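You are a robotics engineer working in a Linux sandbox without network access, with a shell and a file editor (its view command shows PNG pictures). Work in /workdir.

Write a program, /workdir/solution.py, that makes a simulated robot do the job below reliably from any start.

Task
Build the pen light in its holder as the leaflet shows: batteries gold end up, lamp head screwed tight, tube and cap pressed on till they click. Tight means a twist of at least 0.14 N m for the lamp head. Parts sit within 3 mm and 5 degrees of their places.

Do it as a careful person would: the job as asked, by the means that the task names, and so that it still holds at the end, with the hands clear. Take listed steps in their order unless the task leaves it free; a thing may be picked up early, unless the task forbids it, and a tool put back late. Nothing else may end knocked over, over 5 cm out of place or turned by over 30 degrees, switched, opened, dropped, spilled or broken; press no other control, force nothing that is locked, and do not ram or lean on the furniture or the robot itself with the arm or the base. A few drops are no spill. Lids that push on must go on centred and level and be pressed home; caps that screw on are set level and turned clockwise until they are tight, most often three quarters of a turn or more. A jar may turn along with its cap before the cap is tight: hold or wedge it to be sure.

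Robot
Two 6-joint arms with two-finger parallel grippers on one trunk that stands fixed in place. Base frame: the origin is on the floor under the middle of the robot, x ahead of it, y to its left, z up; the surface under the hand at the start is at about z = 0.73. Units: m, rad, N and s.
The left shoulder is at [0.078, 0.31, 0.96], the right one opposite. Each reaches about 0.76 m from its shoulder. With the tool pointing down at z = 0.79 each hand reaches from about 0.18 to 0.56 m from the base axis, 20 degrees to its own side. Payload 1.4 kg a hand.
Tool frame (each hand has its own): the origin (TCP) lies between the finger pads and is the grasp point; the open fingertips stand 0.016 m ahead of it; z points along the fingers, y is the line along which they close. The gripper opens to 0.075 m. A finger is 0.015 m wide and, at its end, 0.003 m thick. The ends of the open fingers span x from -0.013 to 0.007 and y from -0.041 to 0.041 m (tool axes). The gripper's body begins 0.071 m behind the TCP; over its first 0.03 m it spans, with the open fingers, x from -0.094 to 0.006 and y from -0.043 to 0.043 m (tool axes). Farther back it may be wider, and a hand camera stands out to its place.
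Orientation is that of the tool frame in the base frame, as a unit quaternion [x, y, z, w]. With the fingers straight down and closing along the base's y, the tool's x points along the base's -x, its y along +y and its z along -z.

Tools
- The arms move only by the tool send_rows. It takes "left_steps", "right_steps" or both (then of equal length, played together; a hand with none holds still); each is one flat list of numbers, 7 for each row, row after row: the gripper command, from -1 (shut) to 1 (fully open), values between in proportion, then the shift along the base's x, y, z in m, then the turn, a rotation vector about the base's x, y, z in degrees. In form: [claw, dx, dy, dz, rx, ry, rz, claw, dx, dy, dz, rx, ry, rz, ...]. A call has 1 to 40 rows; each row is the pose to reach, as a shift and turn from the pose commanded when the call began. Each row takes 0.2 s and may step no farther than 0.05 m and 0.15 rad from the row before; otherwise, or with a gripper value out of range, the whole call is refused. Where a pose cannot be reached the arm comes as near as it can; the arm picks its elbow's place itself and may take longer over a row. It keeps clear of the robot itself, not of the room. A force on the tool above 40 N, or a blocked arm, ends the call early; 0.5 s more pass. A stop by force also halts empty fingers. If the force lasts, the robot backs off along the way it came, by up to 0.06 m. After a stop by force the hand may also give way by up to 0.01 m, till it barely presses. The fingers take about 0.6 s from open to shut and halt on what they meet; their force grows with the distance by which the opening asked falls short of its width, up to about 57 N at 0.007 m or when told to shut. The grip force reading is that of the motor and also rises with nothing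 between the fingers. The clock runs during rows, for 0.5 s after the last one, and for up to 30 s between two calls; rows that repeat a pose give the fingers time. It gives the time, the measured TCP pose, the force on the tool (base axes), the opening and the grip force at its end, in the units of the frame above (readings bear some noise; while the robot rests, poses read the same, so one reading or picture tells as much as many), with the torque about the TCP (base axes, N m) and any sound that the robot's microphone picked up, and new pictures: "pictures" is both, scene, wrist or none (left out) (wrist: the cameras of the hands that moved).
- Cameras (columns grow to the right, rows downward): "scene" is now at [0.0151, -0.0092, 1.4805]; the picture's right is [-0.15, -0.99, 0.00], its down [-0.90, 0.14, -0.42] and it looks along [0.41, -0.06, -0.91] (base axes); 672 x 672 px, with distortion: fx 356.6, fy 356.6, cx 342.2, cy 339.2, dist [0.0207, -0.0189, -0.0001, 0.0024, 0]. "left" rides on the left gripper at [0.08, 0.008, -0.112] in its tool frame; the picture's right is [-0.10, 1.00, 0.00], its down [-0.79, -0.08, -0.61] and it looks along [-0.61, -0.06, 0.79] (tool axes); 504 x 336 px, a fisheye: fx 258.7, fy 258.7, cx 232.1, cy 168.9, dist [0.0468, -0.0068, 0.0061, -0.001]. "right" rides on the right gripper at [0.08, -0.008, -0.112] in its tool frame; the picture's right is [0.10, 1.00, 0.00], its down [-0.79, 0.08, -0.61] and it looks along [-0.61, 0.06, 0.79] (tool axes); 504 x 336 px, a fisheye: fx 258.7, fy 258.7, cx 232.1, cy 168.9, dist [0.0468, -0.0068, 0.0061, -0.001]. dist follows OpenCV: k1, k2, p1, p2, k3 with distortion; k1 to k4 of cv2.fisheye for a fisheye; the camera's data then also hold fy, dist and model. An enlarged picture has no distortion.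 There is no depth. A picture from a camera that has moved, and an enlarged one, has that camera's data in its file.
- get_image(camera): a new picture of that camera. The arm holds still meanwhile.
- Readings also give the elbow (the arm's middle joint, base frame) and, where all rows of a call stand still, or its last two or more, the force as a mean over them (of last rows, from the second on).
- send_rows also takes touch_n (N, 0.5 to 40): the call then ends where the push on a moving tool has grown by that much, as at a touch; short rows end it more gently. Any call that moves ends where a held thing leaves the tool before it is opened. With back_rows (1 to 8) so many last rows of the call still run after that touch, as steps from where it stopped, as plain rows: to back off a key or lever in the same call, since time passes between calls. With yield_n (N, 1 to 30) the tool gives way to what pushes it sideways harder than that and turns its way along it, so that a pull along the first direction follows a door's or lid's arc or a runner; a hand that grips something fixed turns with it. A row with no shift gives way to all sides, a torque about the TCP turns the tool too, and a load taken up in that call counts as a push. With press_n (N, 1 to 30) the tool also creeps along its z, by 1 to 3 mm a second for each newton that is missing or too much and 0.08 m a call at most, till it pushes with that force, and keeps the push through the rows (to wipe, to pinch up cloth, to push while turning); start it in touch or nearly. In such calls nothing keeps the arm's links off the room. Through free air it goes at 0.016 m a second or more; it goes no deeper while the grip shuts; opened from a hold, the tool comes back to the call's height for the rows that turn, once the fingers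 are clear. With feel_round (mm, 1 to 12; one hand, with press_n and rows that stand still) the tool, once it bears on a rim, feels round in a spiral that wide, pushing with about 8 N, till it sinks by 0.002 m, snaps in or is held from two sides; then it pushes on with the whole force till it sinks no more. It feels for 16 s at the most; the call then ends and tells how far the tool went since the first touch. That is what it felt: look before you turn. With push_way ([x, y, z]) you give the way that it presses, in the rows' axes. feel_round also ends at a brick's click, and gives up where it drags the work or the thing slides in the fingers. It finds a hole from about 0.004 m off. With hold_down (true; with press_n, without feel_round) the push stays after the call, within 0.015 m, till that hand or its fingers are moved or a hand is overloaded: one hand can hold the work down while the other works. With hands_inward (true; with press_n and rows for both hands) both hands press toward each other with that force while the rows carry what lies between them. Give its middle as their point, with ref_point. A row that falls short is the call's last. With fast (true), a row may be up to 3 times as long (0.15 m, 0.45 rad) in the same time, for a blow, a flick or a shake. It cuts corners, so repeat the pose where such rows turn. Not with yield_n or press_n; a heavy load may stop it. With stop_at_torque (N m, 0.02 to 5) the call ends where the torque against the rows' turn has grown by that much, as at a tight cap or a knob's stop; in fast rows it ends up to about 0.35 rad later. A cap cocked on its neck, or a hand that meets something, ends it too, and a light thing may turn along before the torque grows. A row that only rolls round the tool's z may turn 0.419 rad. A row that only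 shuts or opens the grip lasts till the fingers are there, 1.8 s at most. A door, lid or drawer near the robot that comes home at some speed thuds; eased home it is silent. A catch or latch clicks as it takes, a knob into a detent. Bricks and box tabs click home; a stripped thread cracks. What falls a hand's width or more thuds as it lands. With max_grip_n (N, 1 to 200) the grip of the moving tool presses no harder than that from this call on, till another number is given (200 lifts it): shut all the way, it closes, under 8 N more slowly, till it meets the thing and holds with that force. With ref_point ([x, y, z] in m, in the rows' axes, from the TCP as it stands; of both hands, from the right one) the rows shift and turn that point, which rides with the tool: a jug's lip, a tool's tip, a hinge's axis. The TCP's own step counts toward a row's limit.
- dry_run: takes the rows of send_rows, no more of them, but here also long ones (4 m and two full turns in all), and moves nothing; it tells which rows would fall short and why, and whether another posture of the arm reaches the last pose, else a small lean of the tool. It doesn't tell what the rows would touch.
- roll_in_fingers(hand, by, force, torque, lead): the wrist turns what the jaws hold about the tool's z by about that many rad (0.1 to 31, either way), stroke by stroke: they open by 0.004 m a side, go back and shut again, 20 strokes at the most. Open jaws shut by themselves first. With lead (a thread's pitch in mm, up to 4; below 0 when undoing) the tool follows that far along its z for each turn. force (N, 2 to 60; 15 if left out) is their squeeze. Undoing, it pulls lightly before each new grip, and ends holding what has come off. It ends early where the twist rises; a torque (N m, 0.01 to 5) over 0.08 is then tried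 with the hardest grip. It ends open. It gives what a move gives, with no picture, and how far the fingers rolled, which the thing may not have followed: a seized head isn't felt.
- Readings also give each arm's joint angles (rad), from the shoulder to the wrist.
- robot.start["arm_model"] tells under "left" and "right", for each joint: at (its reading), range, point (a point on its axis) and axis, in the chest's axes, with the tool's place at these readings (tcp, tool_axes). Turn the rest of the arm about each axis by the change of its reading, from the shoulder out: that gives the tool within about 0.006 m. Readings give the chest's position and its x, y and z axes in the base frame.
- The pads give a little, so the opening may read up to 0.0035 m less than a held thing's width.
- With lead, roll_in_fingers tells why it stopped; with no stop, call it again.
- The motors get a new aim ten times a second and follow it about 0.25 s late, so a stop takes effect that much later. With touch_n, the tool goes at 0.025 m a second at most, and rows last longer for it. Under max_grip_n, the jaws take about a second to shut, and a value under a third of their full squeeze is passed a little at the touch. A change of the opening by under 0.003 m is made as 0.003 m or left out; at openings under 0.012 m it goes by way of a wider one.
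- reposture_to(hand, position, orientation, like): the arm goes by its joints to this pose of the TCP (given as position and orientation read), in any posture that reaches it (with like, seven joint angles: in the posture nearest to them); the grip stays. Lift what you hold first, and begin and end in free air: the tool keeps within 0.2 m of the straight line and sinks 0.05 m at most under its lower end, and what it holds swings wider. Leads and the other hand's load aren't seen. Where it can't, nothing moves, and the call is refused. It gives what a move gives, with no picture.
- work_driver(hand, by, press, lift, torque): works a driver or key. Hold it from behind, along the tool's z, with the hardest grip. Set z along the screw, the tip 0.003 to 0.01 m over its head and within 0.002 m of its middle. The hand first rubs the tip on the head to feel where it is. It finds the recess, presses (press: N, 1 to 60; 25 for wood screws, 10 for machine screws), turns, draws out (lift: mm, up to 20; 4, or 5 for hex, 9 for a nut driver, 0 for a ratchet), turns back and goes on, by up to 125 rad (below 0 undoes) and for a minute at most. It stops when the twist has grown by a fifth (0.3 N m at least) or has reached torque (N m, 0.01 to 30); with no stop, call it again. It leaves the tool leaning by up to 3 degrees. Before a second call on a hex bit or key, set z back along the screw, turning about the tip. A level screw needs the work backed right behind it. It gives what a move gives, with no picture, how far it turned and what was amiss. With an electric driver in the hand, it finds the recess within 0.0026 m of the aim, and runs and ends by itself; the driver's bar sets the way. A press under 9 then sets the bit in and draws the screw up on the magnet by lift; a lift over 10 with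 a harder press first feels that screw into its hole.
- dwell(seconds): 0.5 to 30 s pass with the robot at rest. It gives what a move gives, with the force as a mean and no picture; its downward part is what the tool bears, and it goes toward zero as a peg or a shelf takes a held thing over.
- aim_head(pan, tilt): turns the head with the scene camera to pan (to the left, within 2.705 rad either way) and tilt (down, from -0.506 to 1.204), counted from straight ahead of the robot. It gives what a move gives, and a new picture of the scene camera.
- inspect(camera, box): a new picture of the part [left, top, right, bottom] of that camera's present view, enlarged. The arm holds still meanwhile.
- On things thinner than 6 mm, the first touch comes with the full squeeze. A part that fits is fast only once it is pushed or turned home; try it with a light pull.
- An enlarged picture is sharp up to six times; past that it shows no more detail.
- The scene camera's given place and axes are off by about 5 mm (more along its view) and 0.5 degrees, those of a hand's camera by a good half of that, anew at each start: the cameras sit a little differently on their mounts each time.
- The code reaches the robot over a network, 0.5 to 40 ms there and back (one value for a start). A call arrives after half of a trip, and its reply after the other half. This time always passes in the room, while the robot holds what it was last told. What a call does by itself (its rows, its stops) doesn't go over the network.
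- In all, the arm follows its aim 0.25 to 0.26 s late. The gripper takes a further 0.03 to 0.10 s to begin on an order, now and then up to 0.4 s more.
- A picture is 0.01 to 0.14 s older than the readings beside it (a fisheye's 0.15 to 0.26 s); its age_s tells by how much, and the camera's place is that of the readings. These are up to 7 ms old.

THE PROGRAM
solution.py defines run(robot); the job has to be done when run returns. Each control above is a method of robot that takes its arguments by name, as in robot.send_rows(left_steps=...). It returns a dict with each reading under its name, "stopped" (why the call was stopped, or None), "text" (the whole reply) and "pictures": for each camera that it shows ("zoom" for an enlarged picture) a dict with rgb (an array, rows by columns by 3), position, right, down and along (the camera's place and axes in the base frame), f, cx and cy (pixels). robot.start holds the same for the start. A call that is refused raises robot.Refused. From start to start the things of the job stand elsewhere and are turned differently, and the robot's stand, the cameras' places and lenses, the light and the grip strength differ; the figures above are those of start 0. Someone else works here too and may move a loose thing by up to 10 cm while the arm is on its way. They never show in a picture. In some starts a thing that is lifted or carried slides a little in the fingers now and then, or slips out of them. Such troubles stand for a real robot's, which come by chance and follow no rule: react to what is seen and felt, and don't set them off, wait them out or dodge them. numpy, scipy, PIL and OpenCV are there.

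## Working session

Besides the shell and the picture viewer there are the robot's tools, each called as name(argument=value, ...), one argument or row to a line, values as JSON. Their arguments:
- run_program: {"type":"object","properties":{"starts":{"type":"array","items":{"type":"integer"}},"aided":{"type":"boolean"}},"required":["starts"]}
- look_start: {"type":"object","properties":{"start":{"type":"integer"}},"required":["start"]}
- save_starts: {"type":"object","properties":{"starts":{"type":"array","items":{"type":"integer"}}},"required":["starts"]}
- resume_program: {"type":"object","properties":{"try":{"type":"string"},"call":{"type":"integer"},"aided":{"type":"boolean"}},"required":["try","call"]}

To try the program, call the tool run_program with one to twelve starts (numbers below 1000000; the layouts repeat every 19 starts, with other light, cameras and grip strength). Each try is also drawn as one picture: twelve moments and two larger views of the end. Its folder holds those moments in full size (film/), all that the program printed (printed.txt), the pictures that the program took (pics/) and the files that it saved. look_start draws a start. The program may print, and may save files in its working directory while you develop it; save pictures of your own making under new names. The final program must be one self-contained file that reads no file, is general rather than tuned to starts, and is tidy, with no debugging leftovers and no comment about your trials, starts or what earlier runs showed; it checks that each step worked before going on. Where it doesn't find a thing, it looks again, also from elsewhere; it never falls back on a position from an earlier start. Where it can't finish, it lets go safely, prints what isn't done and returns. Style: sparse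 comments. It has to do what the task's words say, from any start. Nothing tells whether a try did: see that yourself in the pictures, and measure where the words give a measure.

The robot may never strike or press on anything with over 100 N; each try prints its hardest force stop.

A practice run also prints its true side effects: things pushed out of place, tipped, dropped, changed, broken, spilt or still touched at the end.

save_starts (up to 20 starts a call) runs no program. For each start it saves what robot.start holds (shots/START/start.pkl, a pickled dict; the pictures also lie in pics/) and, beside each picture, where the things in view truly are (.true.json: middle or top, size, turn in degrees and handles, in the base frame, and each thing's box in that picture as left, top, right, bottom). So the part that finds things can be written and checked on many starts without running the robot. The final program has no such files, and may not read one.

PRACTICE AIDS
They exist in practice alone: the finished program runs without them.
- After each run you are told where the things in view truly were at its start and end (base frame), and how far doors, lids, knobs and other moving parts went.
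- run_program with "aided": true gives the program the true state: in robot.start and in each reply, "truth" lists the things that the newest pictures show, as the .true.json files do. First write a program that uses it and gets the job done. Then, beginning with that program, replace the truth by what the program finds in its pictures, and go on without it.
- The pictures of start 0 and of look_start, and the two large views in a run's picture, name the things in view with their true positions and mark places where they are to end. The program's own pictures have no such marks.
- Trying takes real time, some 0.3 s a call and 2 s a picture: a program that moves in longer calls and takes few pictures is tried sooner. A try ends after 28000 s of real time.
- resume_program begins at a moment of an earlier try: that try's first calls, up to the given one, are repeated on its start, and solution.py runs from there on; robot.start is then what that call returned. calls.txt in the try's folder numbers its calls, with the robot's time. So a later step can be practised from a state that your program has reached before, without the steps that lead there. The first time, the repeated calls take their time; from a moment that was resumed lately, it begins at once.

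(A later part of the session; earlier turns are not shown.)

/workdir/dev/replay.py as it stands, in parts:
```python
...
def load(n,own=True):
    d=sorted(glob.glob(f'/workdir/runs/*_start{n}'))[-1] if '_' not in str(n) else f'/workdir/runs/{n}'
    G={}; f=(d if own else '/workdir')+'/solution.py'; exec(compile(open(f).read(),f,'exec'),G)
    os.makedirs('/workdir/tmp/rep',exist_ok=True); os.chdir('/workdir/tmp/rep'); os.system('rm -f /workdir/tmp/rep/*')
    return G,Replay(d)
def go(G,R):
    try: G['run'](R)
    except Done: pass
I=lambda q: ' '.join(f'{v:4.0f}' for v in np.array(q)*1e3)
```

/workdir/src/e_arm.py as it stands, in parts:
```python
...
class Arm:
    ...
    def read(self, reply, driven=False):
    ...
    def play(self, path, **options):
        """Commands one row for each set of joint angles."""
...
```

run_program(
  starts=[1,6],
)

```text
start 1: the program ran to its end; ended at 994 s after 425 calls; force stops 0; side effects: none; picture: runs/022_start1/film.png
truly, at the start (base frame, m): slim battery middle [0.383, 0.116, 0.757], turned -73.0 degrees; slim battery middle [0.394, 0.077, 0.757], turned -73.0 degrees; slim battery middle [0.406, 0.039, 0.757], turned -73.0 degrees; pink liner middle [0.563, -0.323, 0.78], turned 175.0 degrees; lamp head middle [0.523, 0.13, 0.748], turned -32.0 degrees; clear tube middle [0.548, -0.12, 0.747], turned -70.0 degrees; end cap middle [0.399, -0.115, 0.739], turned -66.0 degrees; battery block middle [0.394, 0.077, 0.739], turned -73.0 degrees; blue liner middle [0.49, -0.23, 0.79], turned -90.0 degrees; small parcel middle [0.575, -0.48, 0.76], turned 7.0 degrees; pen light grip middle [0.535, 0.0, 0.777], turned -90.0 degrees; peg block middle [0.535, -0.23, 0.744], turned -90.0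 degrees
truly, at the end (base frame, m): slim battery middle [0.53, -0.006, 0.803], turned -79.0 degrees; slim battery middle [0.53, 0.007, 0.803], turned -94.0 degrees; slim battery middle [0.542, 0.0, 0.803], turned -71.0 degrees; pink liner middle [0.534, -0.001, 0.89], turned -155.0 degrees; lamp head middle [0.535, 0.0, 0.827], turned -29.0 degrees; clear tube middle [0.535, 0.0, 0.889], turned 144.0 degrees; end cap middle [0.535, 0.0, 0.943], turned -66.0 degrees; blue liner middle [0.49, -0.23, 0.79], turned -90.0 degrees; small parcel middle [0.555, 0.47, 0.76], turned -6.0 degrees; small parcel middle [0.575, -0.48, 0.76], turned 7.0 degrees; peg block middle [0.535, -0.23, 0.744], turned -90.0 degrees; battery block middle [0.392, 0.074, 0.739], turned -73.0 degrees

start 6: the program ran to its end; ended at 941 s after 409 calls; force stops 0; side effects: none; picture: runs/022_start6/film.png
truly, at the start (base frame, m): slim battery middle [0.445, 0.035, 0.757], turned -106.0 degrees; slim battery middle [0.433, -0.004, 0.757], turned -106.0 degrees; slim battery middle [0.422, -0.042, 0.757], turned -106.0 degrees; pink liner middle [0.637, -0.171, 0.78], turned -16.0 degrees; lamp head middle [0.532, 0.059, 0.748], turned 177.0 degrees; clear tube middle [0.33, -0.217, 0.747], turned -133.0 degrees; end cap middle [0.479, -0.166, 0.739], turned -155.0 degrees; blue liner middle [0.49, -0.33, 0.79], turned -90.0 degrees; battery block middle [0.433, -0.004, 0.739], turned -106.0 degrees; pen light grip middle [0.535, -0.1, 0.777], turned -90.0 degrees; peg block middle [0.535, -0.33, 0.744], turned -90.0 degrees; small parcel middle [0.555, 0.37, 0.76], turned -6.0 degrees
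truly, at the end (base frame, m): slim battery middle [0.532, -0.108, 0.803], turned -138.0 degrees; slim battery middle [0.53, -0.093, 0.803], turned -125.0 degrees; slim battery middle [0.543, -0.102, 0.803], turned -94.0 degrees; pink liner middle [0.339, 0.269, 0.744], turned 149.0 degrees; lamp head middle [0.535, -0.1, 0.827], turned 125.0 degrees; clear tube middle [0.535, -0.1, 0.889], turned -158.0 degrees; end cap middle [0.535, -0.1, 0.943], turned -149.0 degrees; blue liner middle [0.49, -0.33, 0.79], turned -90.0 degrees; peg block middle [0.535, -0.33, 0.744], turned -90.0 degrees; small parcel middle [0.555, 0.37, 0.76], turned -6.0 degrees; small parcel middle [0.575, -0.58, 0.76], turned 7.0 degrees; pen light grip middle [0.535, -0.1, 0.777], turned -90.0 degrees
```

```bash
cd /workdir && dev/l 6 | grep -vE 'miss|  v[0-9]+ .*\]  $|width|grasp err|in hand' | cut -c1-200
```

```text
11s    v10 r iner 0.84/1262 [16.0 6.3 10.7] * 
11s PLAN battery right 0.0mm 20
78s entered [-2.0 -1.0 -11.7 -0.4 1.0 0.1]
81s left at [7.6 -0.3 -24.2] [0.1 0.0]
92s    v20 l tery 0.73/26 0.95/123 [-0.2 -0.2 -0.2] * 
92s    v21 r tery 0.77/26 0.98/125 [2.4 -0.6 -1.4] * 
92s seen at [7.6 -0.1 -41.2] [0.3 -0.3]
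92s PLAN battery right 0.1mm 20
147s entered [-1.4 -0.6 -5.3 -0.4 0.9 -0.0]
150s left at [-5.1 5.7 -21.9] [0.5 0.2]
161s    v33 l tery 0.38/24 0.98/122 [1.2 -2.1 -0.5] * REJECTED
161s    v34 r tery 0.77/26 0.98/108 [2.4 -0.9 -0.1] * 
161s seen at [-4.0 6.7 -41.6] [-0.8 0.5]
161s PLAN battery right 0.0mm 20
201s    v41 l tery 0.91/58 0.98/205 [-0.0 0.1 0.1] * 
214s    v43 l tery 0.82/60 0.98/205 [0.1 -0.1 -0.0] * 
227s entered [-2.1 -0.7 -7.8 -0.6 1.1 0.2]
230s left at [-3.3 -6.8 -20.9] [0.4 -0.1]
241s    v46 l tery 0.81/26 0.97/103 [0.1 -0.1 0.1] * 
241s    v47 r tery 0.31/26 0.97/105 [2.0 0.2 -1.3] * REJECTED
241s seen at [-3.8 -6.5 -41.3] [-0.2 -0.1]
241s PLAN lamp head right 0.84 30
251s    v48 r head 0.59/191 [-2.2 -1.2 3.0] * 
254s    v49 r head 0.65/174 [1.3 0.5 -1.5] * 
267s    v50 r head 0.53/126 [-0.7 -0.4 0.5] * REJECTED
271s    v51 r head 0.56/129 0.95/174 [0.9 -0.1 0.4] * 
271s    v52 l head 0.83/78 0.97/202 [0.1 0.2 -0.2] * 
283s    v53 r head 0.61/128 0.96/149 [-0.1 -0.4 -0.1] * 
283s    v54 l head 0.83/76 0.96/183 [0.0 -0.1 -0.2] * 
292s    v55 r head 0.65/128 0.95/147 [0.4 -0.1 -0.0] * 
292s    v56 l head 0.78/74 0.97/180 [0.0 -0.1 -0.1] * 
298s entered [-0.1 0.3 -0.3 -1.2 0.2 -0.2]
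300s down [4.9 1.6 -1.6 1.0 -0.8 0.1]
306s stroke -59.41 [-3.3 2.7 -0.1 0.9 0.3 0.6] [-3.33, -3.02, -5.06, 0.54, -1.09, 0.3] [0.08, -0.05, 0.05] 13.00
307s left at [1.3 -0.5 0.3] [-1.5 -0.8]
318s    v57 l head 0.80/157 0.96/56 [0.1 0.2 0.0] * 
318s    v58 r head 0.69/160 1.00/52 [0.2 -2.6 -0.2] * 
318s seen at [0.5 -0.1 -5.4] [-1.2 -0.1]
326s    v59 r  0.77/333 [-0.8 -0.9 0.5] * 
330s    v60 r head 0.62/192 [0.6 0.2 1.4] * 
350s stroke -90.19 [-1.1 1.4 -0.5 -0.2 0.9 -0.2] [-8.21, -3.78, -4.28, 0.79, -2.13, 0.24] [0.15, -0.04, 0.02] 8.30
360s stroke 93.29 [1.2 -1.2 2.3 0.0 0.0 0.1] [-10.82, -3.26, -2.84, 0.95, -2.76, -0.23] [0.01, -0.07, -0.05] 0.10
362s    v61 r head 0.54/191 0.94/47 [1.3 -2.9 0.9] * REJECTED
362s head at [0.4 -0.2 -5.4] [-0.9 0.2]
374s stroke -89.76 [0.3 0.6 -3.1 0.4 0.3 0.2] [-3.24, -0.93, -2.57, 0.15, -0.75, -0.01] [0.12, -0.03, 0.06] 12.90
383s stroke 92.97 [0.9 0.4 1.3 0.4 -0.2 0.2] [4.85, 2.22, 0.67, -0.62, 1.23, 0.05] [-0.04, 0.01, -0.01] 0.00
385s    v62 r head 0.61/191 0.91/47 [-0.2 -0.9 0.8] * 
385s head at [0.2 -0.2 -5.1] [-0.8 0.0]
397s stroke -89.76 [-1.5 -0.7 -2.0 0.4 0.7 0.2] [-6.54, -2.33, -3.55, 0.49, -1.68, 0.06] [0.06, -0.02, 0.05] 11.30
407s stroke 92.52 [-1.9 0.0 -3.2 -0.0 0.5 0.1] [2.22, 0.77, 1.26, -0.24, 0.55, 0.01] [-0.06, -0.03, -0.02] 0.20
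408s    v63 r head 0.64/191 0.89/47 [0.8 -2.9 -0.0] * 
408s head at [0.2 -0.2 -5.1] [-0.7 -0.2]
420s stroke -89.99 [-2.7 0.4 -3.0 0.6 1.2 0.0] [-18.06, -8.52, -5.81, 1.89, -4.71, 0.38] [0.13, -0.03, 0.1] 11.80
430s stroke 93.13 [2.2 1.1 2.5 0.3 -0.6 0.1] [-1.06, -0.44, -0.73, 0.09, -0.24, -0.03] [-0.01, -0.03, -0.06] 0.10
432s    v64 r head 0.61/191 0.79/47 [1.3 -3.4 0.2] * 
432s head at [0.1 -0.1 -4.7] [-0.6 -0.4]
442s stroke -89.86 [-2.9 -0.5 -2.9 0.5 0.9 0.1] [3.83, 1.65, -1.64, -0.53, 0.89, -0.11] [0.09, -0.01, 0.09] 6.80
452s stroke 93.48 [1.3 0.8 4.2 0.4 -0.3 0.3] [-2.86, -0.81, -1.7, 0.22, -0.77, -0.12] [-0.03, -0.05, -0.05] 0.20
453s    v65 r head 0.58/191 0.78/46 [-0.2 -0.2 -0.8] * 
453s head at [0.1 -0.1 -5.1] [-0.5 -0.5]
465s stroke -89.97 [-3.0 0.7 -3.8 0.5 1.1 0.0] [-7.71, -3.36, -3.69, 0.7, -2.04, 0.15] [0.13, -0.06, 0.12] 12.20
475s stroke 93.39 [0.6 0.8 1.0 0.4 -0.2 0.3] [3.97, 1.65, 0.47, -0.47, 1.0, 0.01] [-0.03, 0.0, -0.07] 0.10
476s    v66 r head 0.57/192 0.78/46 [0.2 -2.5 -0.9] * 
476s head at [0.1 -0.1 -5.4] [-0.5 -0.7]
489s stroke -90.06 [-2.8 0.2 -4.5 1.0 1.1 -0.1] [-1.53, -0.3, -2.31, -0.1, -0.45, 0.0] [0.15, -0.06, 0.08] 11.30
499s stroke 93.54 [0.6 2.5 0.9 0.3 -0.3 0.5] [0.35, -0.28, -0.11, -0.01, 0.1, -0.05] [-0.04, -0.04, -0.03] 0.10
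501s    v67 r head 0.55/191 0.80/46 [0.7 -3.0 -0.9] * 
501s head at [0.0 -0.1 -6.1] [-0.5 -0.7]
512s stroke -90.15 [-1.8 0.7 -3.3 0.9 1.0 -0.1] [-10.84, -4.89, -4.37, 0.99, -2.84, 0.2] [0.15, -0.01, 0.05] 11.70
522s stroke 93.78 [-0.3 0.4 0.7 0.3 0.0 0.2] [4.25, 1.66, 0.48, -0.47, 1.03, 0.03] [-0.03, -0.02, -0.03] 0.00
523s    v68 r head 0.55/191 0.83/47 [-0.3 0.9 -1.3] * 
523s head at [0.0 -0.1 -5.8] [-0.5 -0.8]
535s stroke -90.06 [-2.6 0.9 -3.7 0.6 0.7 -0.1] [9.93, 5.15, -0.52, -1.33, 2.48, -0.22] [0.16, -0.03, 0.05] 12.40
544s stroke 93.33 [1.6 0.5 2.2 0.3 -0.2 0.3] [-7.89, -2.46, -2.05, 0.67, -1.99, -0.21] [-0.05, -0.01, -0.05] 0.00
546s    v69 r head 0.53/192 0.81/47 [0.8 -1.9 -1.5] * REJECTED
546s head at [0.0 -0.1 -5.8] [-0.5 -0.8]
557s stroke -89.82 [-1.7 1.7 -2.8 0.9 0.6 0.2] [8.23, 4.28, -0.67, -1.17, 2.08, -0.22] [0.12, -0.08, 0.08] 12.90
567s stroke 93.10 [0.9 0.7 2.1 0.3 -0.3 0.1] [4.12, 1.67, 0.2, -0.47, 1.03, 0.04] [0.0, -0.02, -0.05] 0.10
569s    v70 r head 0.52/192 0.84/44 [-0.1 1.1 -2.4] * REJECTED
569s head at [0.0 -0.1 -5.8] [-0.5 -0.8]
579s stroke -90.03 [-2.9 0.9 -2.7 0.9 1.0 -0.0] [6.18, 3.44, -1.25, -0.96, 1.49, -0.14] [0.1, -0.02, 0.04] 17.20
588s stroke 93.20 [0.4 1.2 3.6 0.4 -0.1 0.4] [-7.34, -2.59, -2.44, 0.68, -1.92, -0.2] [-0.02, -0.05, 0.0] 0.00
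590s    v71 r head 0.57/191 0.85/47 [0.6 -1.6 -1.5] * 
590s head at [0.0 -0.1 -7.4] [-0.6 -1.0]
600s stroke -89.18 [-3.1 0.9 -4.3 0.9 1.5 0.8] [-15.95, -6.5, -5.26, 1.41, -4.14, 0.1] [0.17, -0.07, 0.21] 28.20
610s stroke 92.28 [-0.6 -0.2 -3.6 -0.0 0.4 0.1] [-3.04, -1.05, 0.54, 0.25, -0.73, -0.05] [0.03, -0.07, -0.05] 0.10
611s    v72 r head 0.56/190 0.89/46 [0.3 -1.1 -1.0] * 
611s head at [0.0 -0.0 -7.8] [-0.7 -1.2]
621s stroke -89.47 [12.1 -5.4 -3.5 -1.2 -2.3 0.5] [-10.77, -3.42, -2.71, 1.06, -2.13, 0.06] [-0.01, 0.06, 0.26] 33.20
631s stroke 92.99 [1.1 -1.2 -1.6 0.1 0.1 0.3] [-8.75, -2.43, -0.94, 0.72, -2.14, -0.35] [-0.02, -0.03, -0.01] 0.10
633s    v73 r head 0.61/191 0.89/45 [-0.5 -1.3 -0.7] * 
633s head at [-0.0 -0.0 -8.1] [-0.8 -1.5]
642s stroke -85.47 [-13.7 4.3 -3.6 0.4 3.2 4.5] [-0.7, -0.74, -3.13, -0.01, -0.53, -0.65] [0.1, -0.08, 0.63] 44.40
652s stroke 88.44 [0.8 -0.7 2.1 0.2 0.0 0.3] [-7.88, -2.22, -2.13, 0.61, -2.03, -0.12] [-0.02, 0.0, -0.01] 0.20
654s    v74 r head 0.67/192 0.88/42 [0.2 3.5 -0.2] * 
654s head at [0.0 -0.0 -8.5] [-0.8 -1.7]
661s PLAN clear tube right 14.3mm 75
691s    v78 r tube 0.65/197 0.56/103 [-0.5 2.6 -4.7] * 
691s    v79 l tube 0.78/164 0.76/203 [0.0 1.0 -3.4] * 
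698s    v80 r tube 0.63/205 0.70/122 [2.1 -0.0 -0.5] * 
698s    v81 l tube 0.85/218 0.71/201 [-0.7 1.0 0.1] * 
703s    v82 r tube 0.59/213 0.65/132 [1.1 0.2 0.5] * 
703s    v83 l tube 0.87/266 0.70/197 [-0.5 0.9 0.3] * 
708s    v84 r tube 0.58/214 0.71/132 [0.3 0.5 0.6] * 
708s    v85 l tube 0.85/265 0.69/194 [-0.4 0.6 0.3] * 
714s entered [-0.8 -0.6 -5.3 0.9 0.4 -1.2]
717s pressed 4 [-2.2 -1.2 -7.9 0.7 0.9 -1.2] [-0.4, 0.5, 3.7]
718s pressed 8 [-2.7 -1.4 -9.0 0.6 1.1 -1.2] [2.4, 1.3, 6.0]
720s pressed 12 [-4.3 -2.0 -12.0 0.4 1.6 -1.2] [2.5, 0.9, 8.9]
722s TEXT heard: snap
722s pressed 16 [-6.8 -3.1 -16.8 0.1 2.3 -1.2] [1.0, 0.2, 12.6]
724s left at [-0.9 -2.1 23.4] [0.6 -0.2]
738s    v86 l tube 0.82/303 0.76/145 [-0.2 0.2 0.1] * 
738s    v87 r tube 0.78/304 0.64/149 [-0.4 -2.6 -0.1] * 
738s seen at [-0.2 -0.6 23.4] [0.4 0.8]
738s PLAN pink liner right 27.3mm 30
763s    v92 l iner 0.86/119 0.80/409 [0.2 -0.0 0.1] * 
770s    v93 r iner 0.83/161 0.83/315 [1.2 1.0 0.3] * 
770s    v94 l iner 0.87/122 0.76/408 [0.2 -0.0 -0.0] * 
787s    v95 r iner 0.84/160 0.84/308 [2.2 0.3 -0.4] * 
787s    v96 l iner 0.87/121 0.81/387 [2.8 -0.6 0.3] * 
805s    v97 r iner 0.84/157 0.88/306 [4.4 -0.8 2.7] * 
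805s    v98 l iner 0.88/116 0.77/408 [-2.3 0.3 -0.4] * 
823s    v99 r iner 0.88/154 0.84/317 [-1.8 -0.9 -2.2] * 
823s    v100 l iner 0.87/118 0.81/407 [0.0 0.1 -0.1] * 
846s entered [8.9 2.7 -1.2 -0.2 -0.3 -0.3]
851s left at [59.7 1.7 104.0] [-13.7 -0.2]
852s TEXT heard: thud, thud
861s    v101 l iner 0.25/196 0.87/207 [-1.5 2.5 -2.6] * REJECTED
861s    v102 r iner 0.37/196 0.95/254 [-1.2 -2.8 -0.2] * REJECTED
861s seen at [0.0 0.0 9.0] [0.0 0.0]
861s PLAN end cap right 2.00 40
891s    v106 r  cap 1.00/59 0.74/208 [0.2 1.2 1.0] * 
891s    v107 l  cap 1.00/58 0.80/338 [-0.3 0.0 -0.0] * 
900s    v108 r  cap 0.98/59 0.72/224 [0.9 -1.0 0.7] * 
900s    v109 l  cap 0.98/58 0.80/338 [-0.0 0.1 -0.0] * 
917s    v110 r  cap 0.98/59 0.72/224 [-0.5 -0.2 -0.3] * 
917s    v111 l  cap 0.97/58 0.81/338 [-0.0 0.0 -0.0] * 
922s    v112 r  cap 0.98/59 0.69/226 [0.1 0.0 0.0] * 
922s    v113 l  cap 0.95/58 0.79/338 [-0.0 0.0 -0.0] * 
926s entered [-0.3 -0.1 -3.7 0.0 1.1 0.2]
929s pressed 4 [-5.8 -2.5 -8.3 -0.6 2.4 0.2] [0.4, 0.5, 1.1]
930s left at [-6.3 -0.3 103.7] [2.5 -0.3]
941s    v114 l  cap 0.39/62 0.48/244 [0.1 0.5 -3.2] * REJECTED
941s    v115 r  cap 0.75/68 0.75/217 [-1.6 -2.8 -2.9] * 
941s seen at [-5.5 -1.7 105.0] [1.2 -0.3]
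941s cpu 48
```

```bash
cd /workdir && dev/l 1 | sed -n '/PLAN lamp/,$p' | grep -E 'TEXT|stroke -|pressed|entered|down|PLAN|n at' | sed -E 's/\[[-0-9., ]*,[-0-9., ]*\] \[/[/' | cut -c1-110; W=400 dev/m 6 48 50 55 56 58 62 73 84
```

```text
246s PLAN lamp head left 0.94 45
338s entered [0.6 -0.6 -1.6 1.0 4.6 1.2]
340s down [2.0 -1.8 -1.1 0.3 -1.4 0.0]
347s stroke -59.31 [1.8 3.1 -7.2 1.1 -0.3 0.7] [-0.04, -0.11, 0.11] 12.50
359s seen at [0.8 -0.4 -5.9] [-1.3 0.6]
394s stroke -89.59 [-3.2 1.5 -1.9 0.4 0.4 0.4] [0.15, -0.03, 0.13] 11.60
417s stroke -89.57 [-1.8 2.2 -1.8 0.3 0.5 0.4] [0.08, 0.02, 0.07] 11.50
440s stroke -89.54 [-4.9 0.4 -3.7 -0.1 1.3 0.5] [0.07, 0.02, 0.09] 7.00
464s stroke -89.57 [-1.9 1.0 -3.5 0.1 0.4 0.4] [0.03, 0.04, 0.06] 11.10
485s stroke -89.73 [-2.9 1.5 -2.5 0.2 0.7 0.3] [0.06, 0.05, 0.06] 7.30
508s stroke -89.82 [-2.1 0.5 -2.0 0.1 0.7 0.2] [0.03, 0.03, 0.06] 10.20
532s stroke -89.72 [-3.7 0.2 -3.3 -0.1 0.9 0.3] [0.07, 0.01, 0.11] 10.60
555s stroke -89.68 [-2.8 -0.9 -2.4 0.0 0.9 0.3] [0.09, 0.0, 0.07] 11.00
578s stroke -89.97 [-2.7 -0.2 -2.7 -0.0 0.9 0.0] [0.1, 0.01, 0.08] 11.00
600s stroke -89.99 [-2.1 -0.5 -2.6 -0.3 0.6 0.0] [0.07, -0.03, 0.05] 11.10
622s stroke -90.01 [-1.7 -0.7 -1.8 0.1 0.2 -0.0] [0.12, -0.04, 0.1] 15.90
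643s stroke -89.94 [4.5 -0.7 -3.2 0.2 -0.7 0.1] [0.05, 0.02, 0.22] 26.50
664s stroke -90.14 [17.3 -5.1 -2.3 0.2 -2.7 -0.2] [-0.06, -0.02, 0.38] 30.30
685s stroke -88.48 [4.1 -0.1 -3.7 0.2 -0.0 1.5] [0.25, 0.02, 0.56] 46.20
706s PLAN clear tube right 0.56 -55
794s entered [-1.8 -1.5 -9.4 -0.8 3.9 -0.2]
798s pressed 4 [-2.5 -1.2 -11.7 -0.6 4.2 -0.2] [0.6, 0.7, 2.2]
799s pressed 8 [-4.6 0.4 -18.4 0.1 5.1 0.0] [-0.6, -2.2, 5.8]
801s pressed 12 [-4.6 0.7 -20.0 0.3 5.1 0.0] [1.0, 1.2, 11.9]
802s TEXT heard: snap
802s pressed 16 [-5.3 0.8 -22.1 0.4 5.4 0.1] [1.2, 1.3, 17.0]
803s pressed 20 [-6.7 -0.4 -24.5 0.1 5.8 0.1] [1.0, 1.3, 19.6]
819s seen at [-2.2 -1.0 21.0] [2.0 1.5]
819s PLAN pink liner right 0.94 45
896s entered [-0.2 -0.3 -9.9 0.0 1.6 0.0]
911s seen at [0.2 0.7 8.5] [0.3 0.4]
911s PLAN end cap right 2.00 40
976s entered [-0.3 -0.3 -6.9 -0.9 0.4 0.2]
979s pressed 4 [-4.1 -2.8 -8.7 -1.4 1.3 0.2] [1.4, 0.4, 3.0]
980s pressed 8 [-5.4 -3.6 -11.0 -1.7 1.7 0.2] [0.9, 0.7, 6.5]
993s seen at [0.6 2.2 104.9] [0.4 -0.2]
```

View /workdir/tmp/a.png

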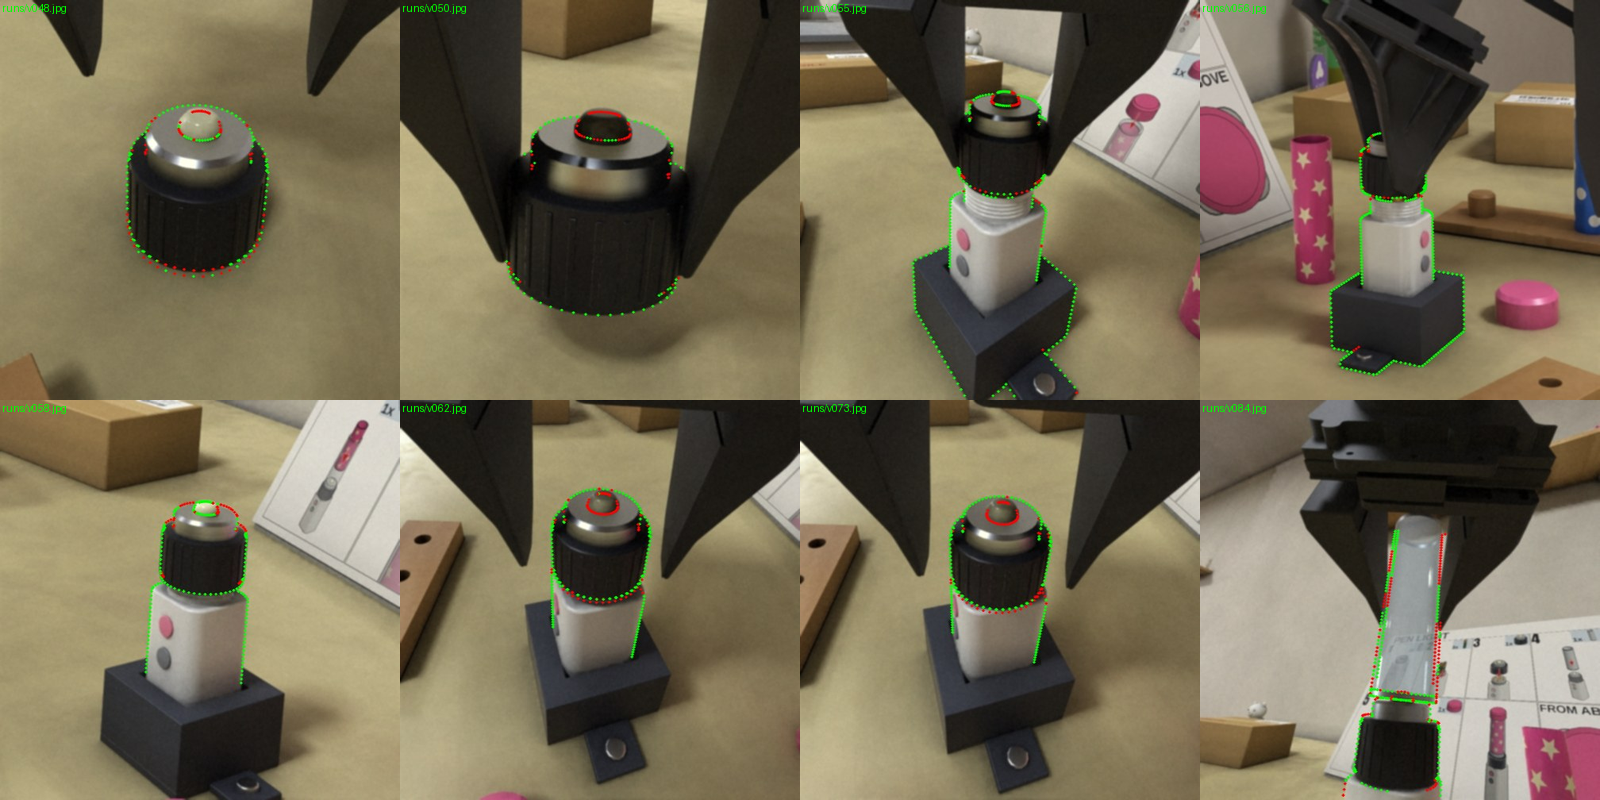

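```bash
cd /workdir && dev/l 6 | sed -n '/PLAN pink/,/left at/p' | cut -c1-80 | head -32;  W=400 dev/m 6 90 91 92 93 94 97 98 108
```

```text
738s PLAN pink liner right 27.3mm 30
746s    v88 r iner 0.94/196 [-0.4 1.4 -0.3]  
749s    v89 r iner 0.91/196 [0.3 1.7 0.5]  
749s   miss [0.3 -0.0] above 8.5mm lean 0.80
753s grasp error [0.9 0.2 2.3 0.4 -0.3 -2.3]
756s width 27.6mm
758s    v90 r iner 0.87/160 [-0.9 -0.1 -0.0]  
758s in hand [-4.5 0.1 -4.0 -0.1 -0.5 0.0]
763s    v91 r iner 0.87/161 0.92/186 [-0.2 0.7 -0.6]  
763s    v92 l iner 0.86/119 0.80/409 [0.2 -0.0 0.1] * 
770s    v93 r iner 0.83/161 0.83/315 [1.2 1.0 0.3] * 
770s    v94 l iner 0.87/122 0.76/408 [0.2 -0.0 -0.0] * 
770s   miss [2.4 1.2] above 4.5mm lean 0.20
775s   miss [-0.6 -0.1] above 0.1mm lean 0.20
779s   miss [1.2 0.6] above -5.9mm lean 0.80
783s   miss [-6.5 -2.6] above -0.3mm lean 1.00
787s    v95 r iner 0.84/160 0.84/308 [2.2 0.3 -0.4] * 
787s    v96 l iner 0.87/121 0.81/387 [2.8 -0.6 0.3] * 
787s   miss [-5.3 0.4] above 0.1mm lean 5.10
792s   miss [1.5 1.8] above -4.0mm lean 3.50
797s   miss [-1.1 0.1] above 0.3mm lean 4.30
801s   miss [-1.0 -0.4] above 2.6mm lean 4.40
805s    v97 r iner 0.84/157 0.88/306 [4.4 -0.8 2.7] * 
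805s    v98 l iner 0.88/116 0.77/408 [-2.3 0.3 -0.4] * 
805s   miss [-7.5 -3.7] above 12.0mm lean 6.10
810s   miss [2.3 -0.2] above 9.1mm lean 4.20
814s   miss [-0.9 -1.1] above 4.2mm lean 4.20
819s   miss [-0.5 -0.9] above 8.1mm lean 4.50
823s    v99 r iner 0.88/154 0.84/317 [-1.8 -0.9 -2.2] * 
823s    v100 l iner 0.87/118 0.81/407 [0.0 0.1 -0.1] * 
823s   miss [5.9 1.4] above 12.5mm lean 0.40
828s   miss [-2.6 -1.4] above 17.1mm lean 1.40
```

View /workdir/tmp/a.png

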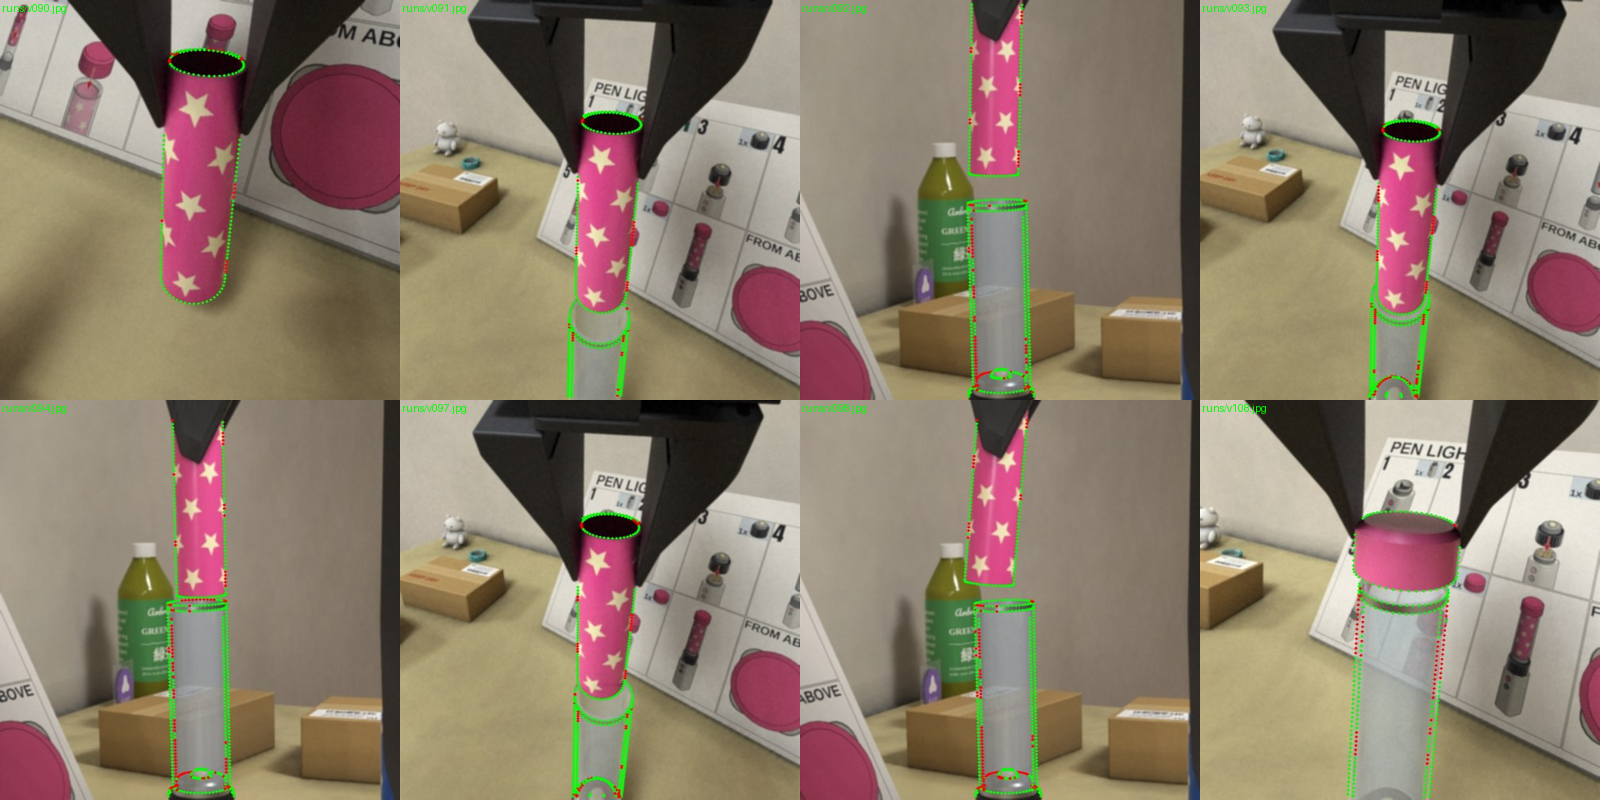

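```bash
cd /workdir && cat > tmp/t.py <<'E'
exec(open('/workdir/dev/replay.py').read())
for n in (6,1):
  G,R=load(n); A=G['Arm']; play=A.play; st=A.settle; out=[]
  def p(s,path,**k):
    q0=s.q; play(s,path,**k); t=G['_S']['t']
    if n==6 and 763<t<793: print(f"{t:.0f}",len(path),'dq',I(s.q-q0),'| aim-q',I(s.aim-s.q),'| sag',I(s.sag),'| fr',I(s.friction))
    if 'max_grip_n' in k and s.opening==0 and (t>560 or 250<t<400): out.append((k['max_grip_n'],round(s.width*1e3,1)))
  E=[]
  def se(s,goal,j):
    q0=s.q; st(s,goal,j); c=np.isin(np.arange(6),j); E.append((len(j),np.where(c,s.q-goal,np.nan),np.where(c,np.nan,s.q-q0)))
  A.play=p; A.settle=se; go(G,R); print(out)
  for big in (0,1):
    X=np.array([e[1:] for e in E if (e[0]>2)==big]); print(len(X),'err rms',np.sqrt(np.nanmean(X[:,0]**2,0))*1e3,'idle rms',np.sqrt(np.nanmean(X[:,1]**2,0))*1e3)
E
python3 -W ignore tmp/t.py
```

```text
768 18 dq    0   11  -80   63    0    0 | aim-q    1  -13   -3   -9   -1    2 | sag    1   -2    1    1   -1    0 | fr    8   18   18   15   18   15
770 6 dq    0   56  -11    0    0    0 | aim-q    1    7   10   -3   -1    1 | sag    1   -2   -1   -3   -1    1 | fr    8   18   18   15   18   15
775 18 dq    0    7    7  -14    0    0 | aim-q    1   -9   -8    2   -1    1 | sag    1   -2   -1   -3   -1    1 | fr    8   18   18   15   18   15
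779 18 dq    0   14   -5    9    0    0 | aim-q    1  -16    4   -8   -1    1 | sag    1   -2   -1   -1   -1    1 | fr    8   18   18   15   18   15
783 18 dq    0    0  -14  -18    0    0 | aim-q    1   -2   13   10   -1    1 | sag    1   -2   -1   -4   -1    1 | fr    8   18   18   15   18   15
787 18 dq    0    0    0    9   -4    0 | aim-q    1   -2   -1   13    3    1 | sag    1   -2   -1   -0   -1    1 | fr    8   18   18   15   18   15
792 18 dq    0    7   -5   25    5    0 | aim-q    1   -9    4   -6    4    1 | sag    1   -2   -1    4   -1    1 | fr    8   18   18   15   18   15
[(25, 37.2), (12, 37.2), (10, 37.8), (10, 37.5), (10, 37.5), (20, 36.9), (30, 36.6), (40, 36.6), (50, 36.9), (25, 33.3), (40, 33.0), (10, 27.6), (20, 38.4), (40, 37.8)]
44 err rms [nan nan nan 7.8 2.6 nan] idle rms [ 0.   4.2 11.2  0.   0.9  0. ]
7 err rms [2.1 nan 6.8 4.6 4.9 1.4] idle rms [nan 4.2 nan nan nan nan]
[(25, 36.7), (12, 37.0), (10, 37.5), (10, 36.7), (10, 36.7), (20, 37.0), (30, 36.7), (40, 36.2), (50, 36.2), (25, 33.2), (40, 33.2), (10, 27.5), (20, 38.6), (40, 38.1)]
56 err rms [nan nan nan 3.1 5.8 nan] idle rms [0.5 0.  2.3 0.  0.  0. ]
7 err rms [2.1 nan 3.1 2.8 2.5 3. ] idle rms [nan 2.1 nan nan nan nan]
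```

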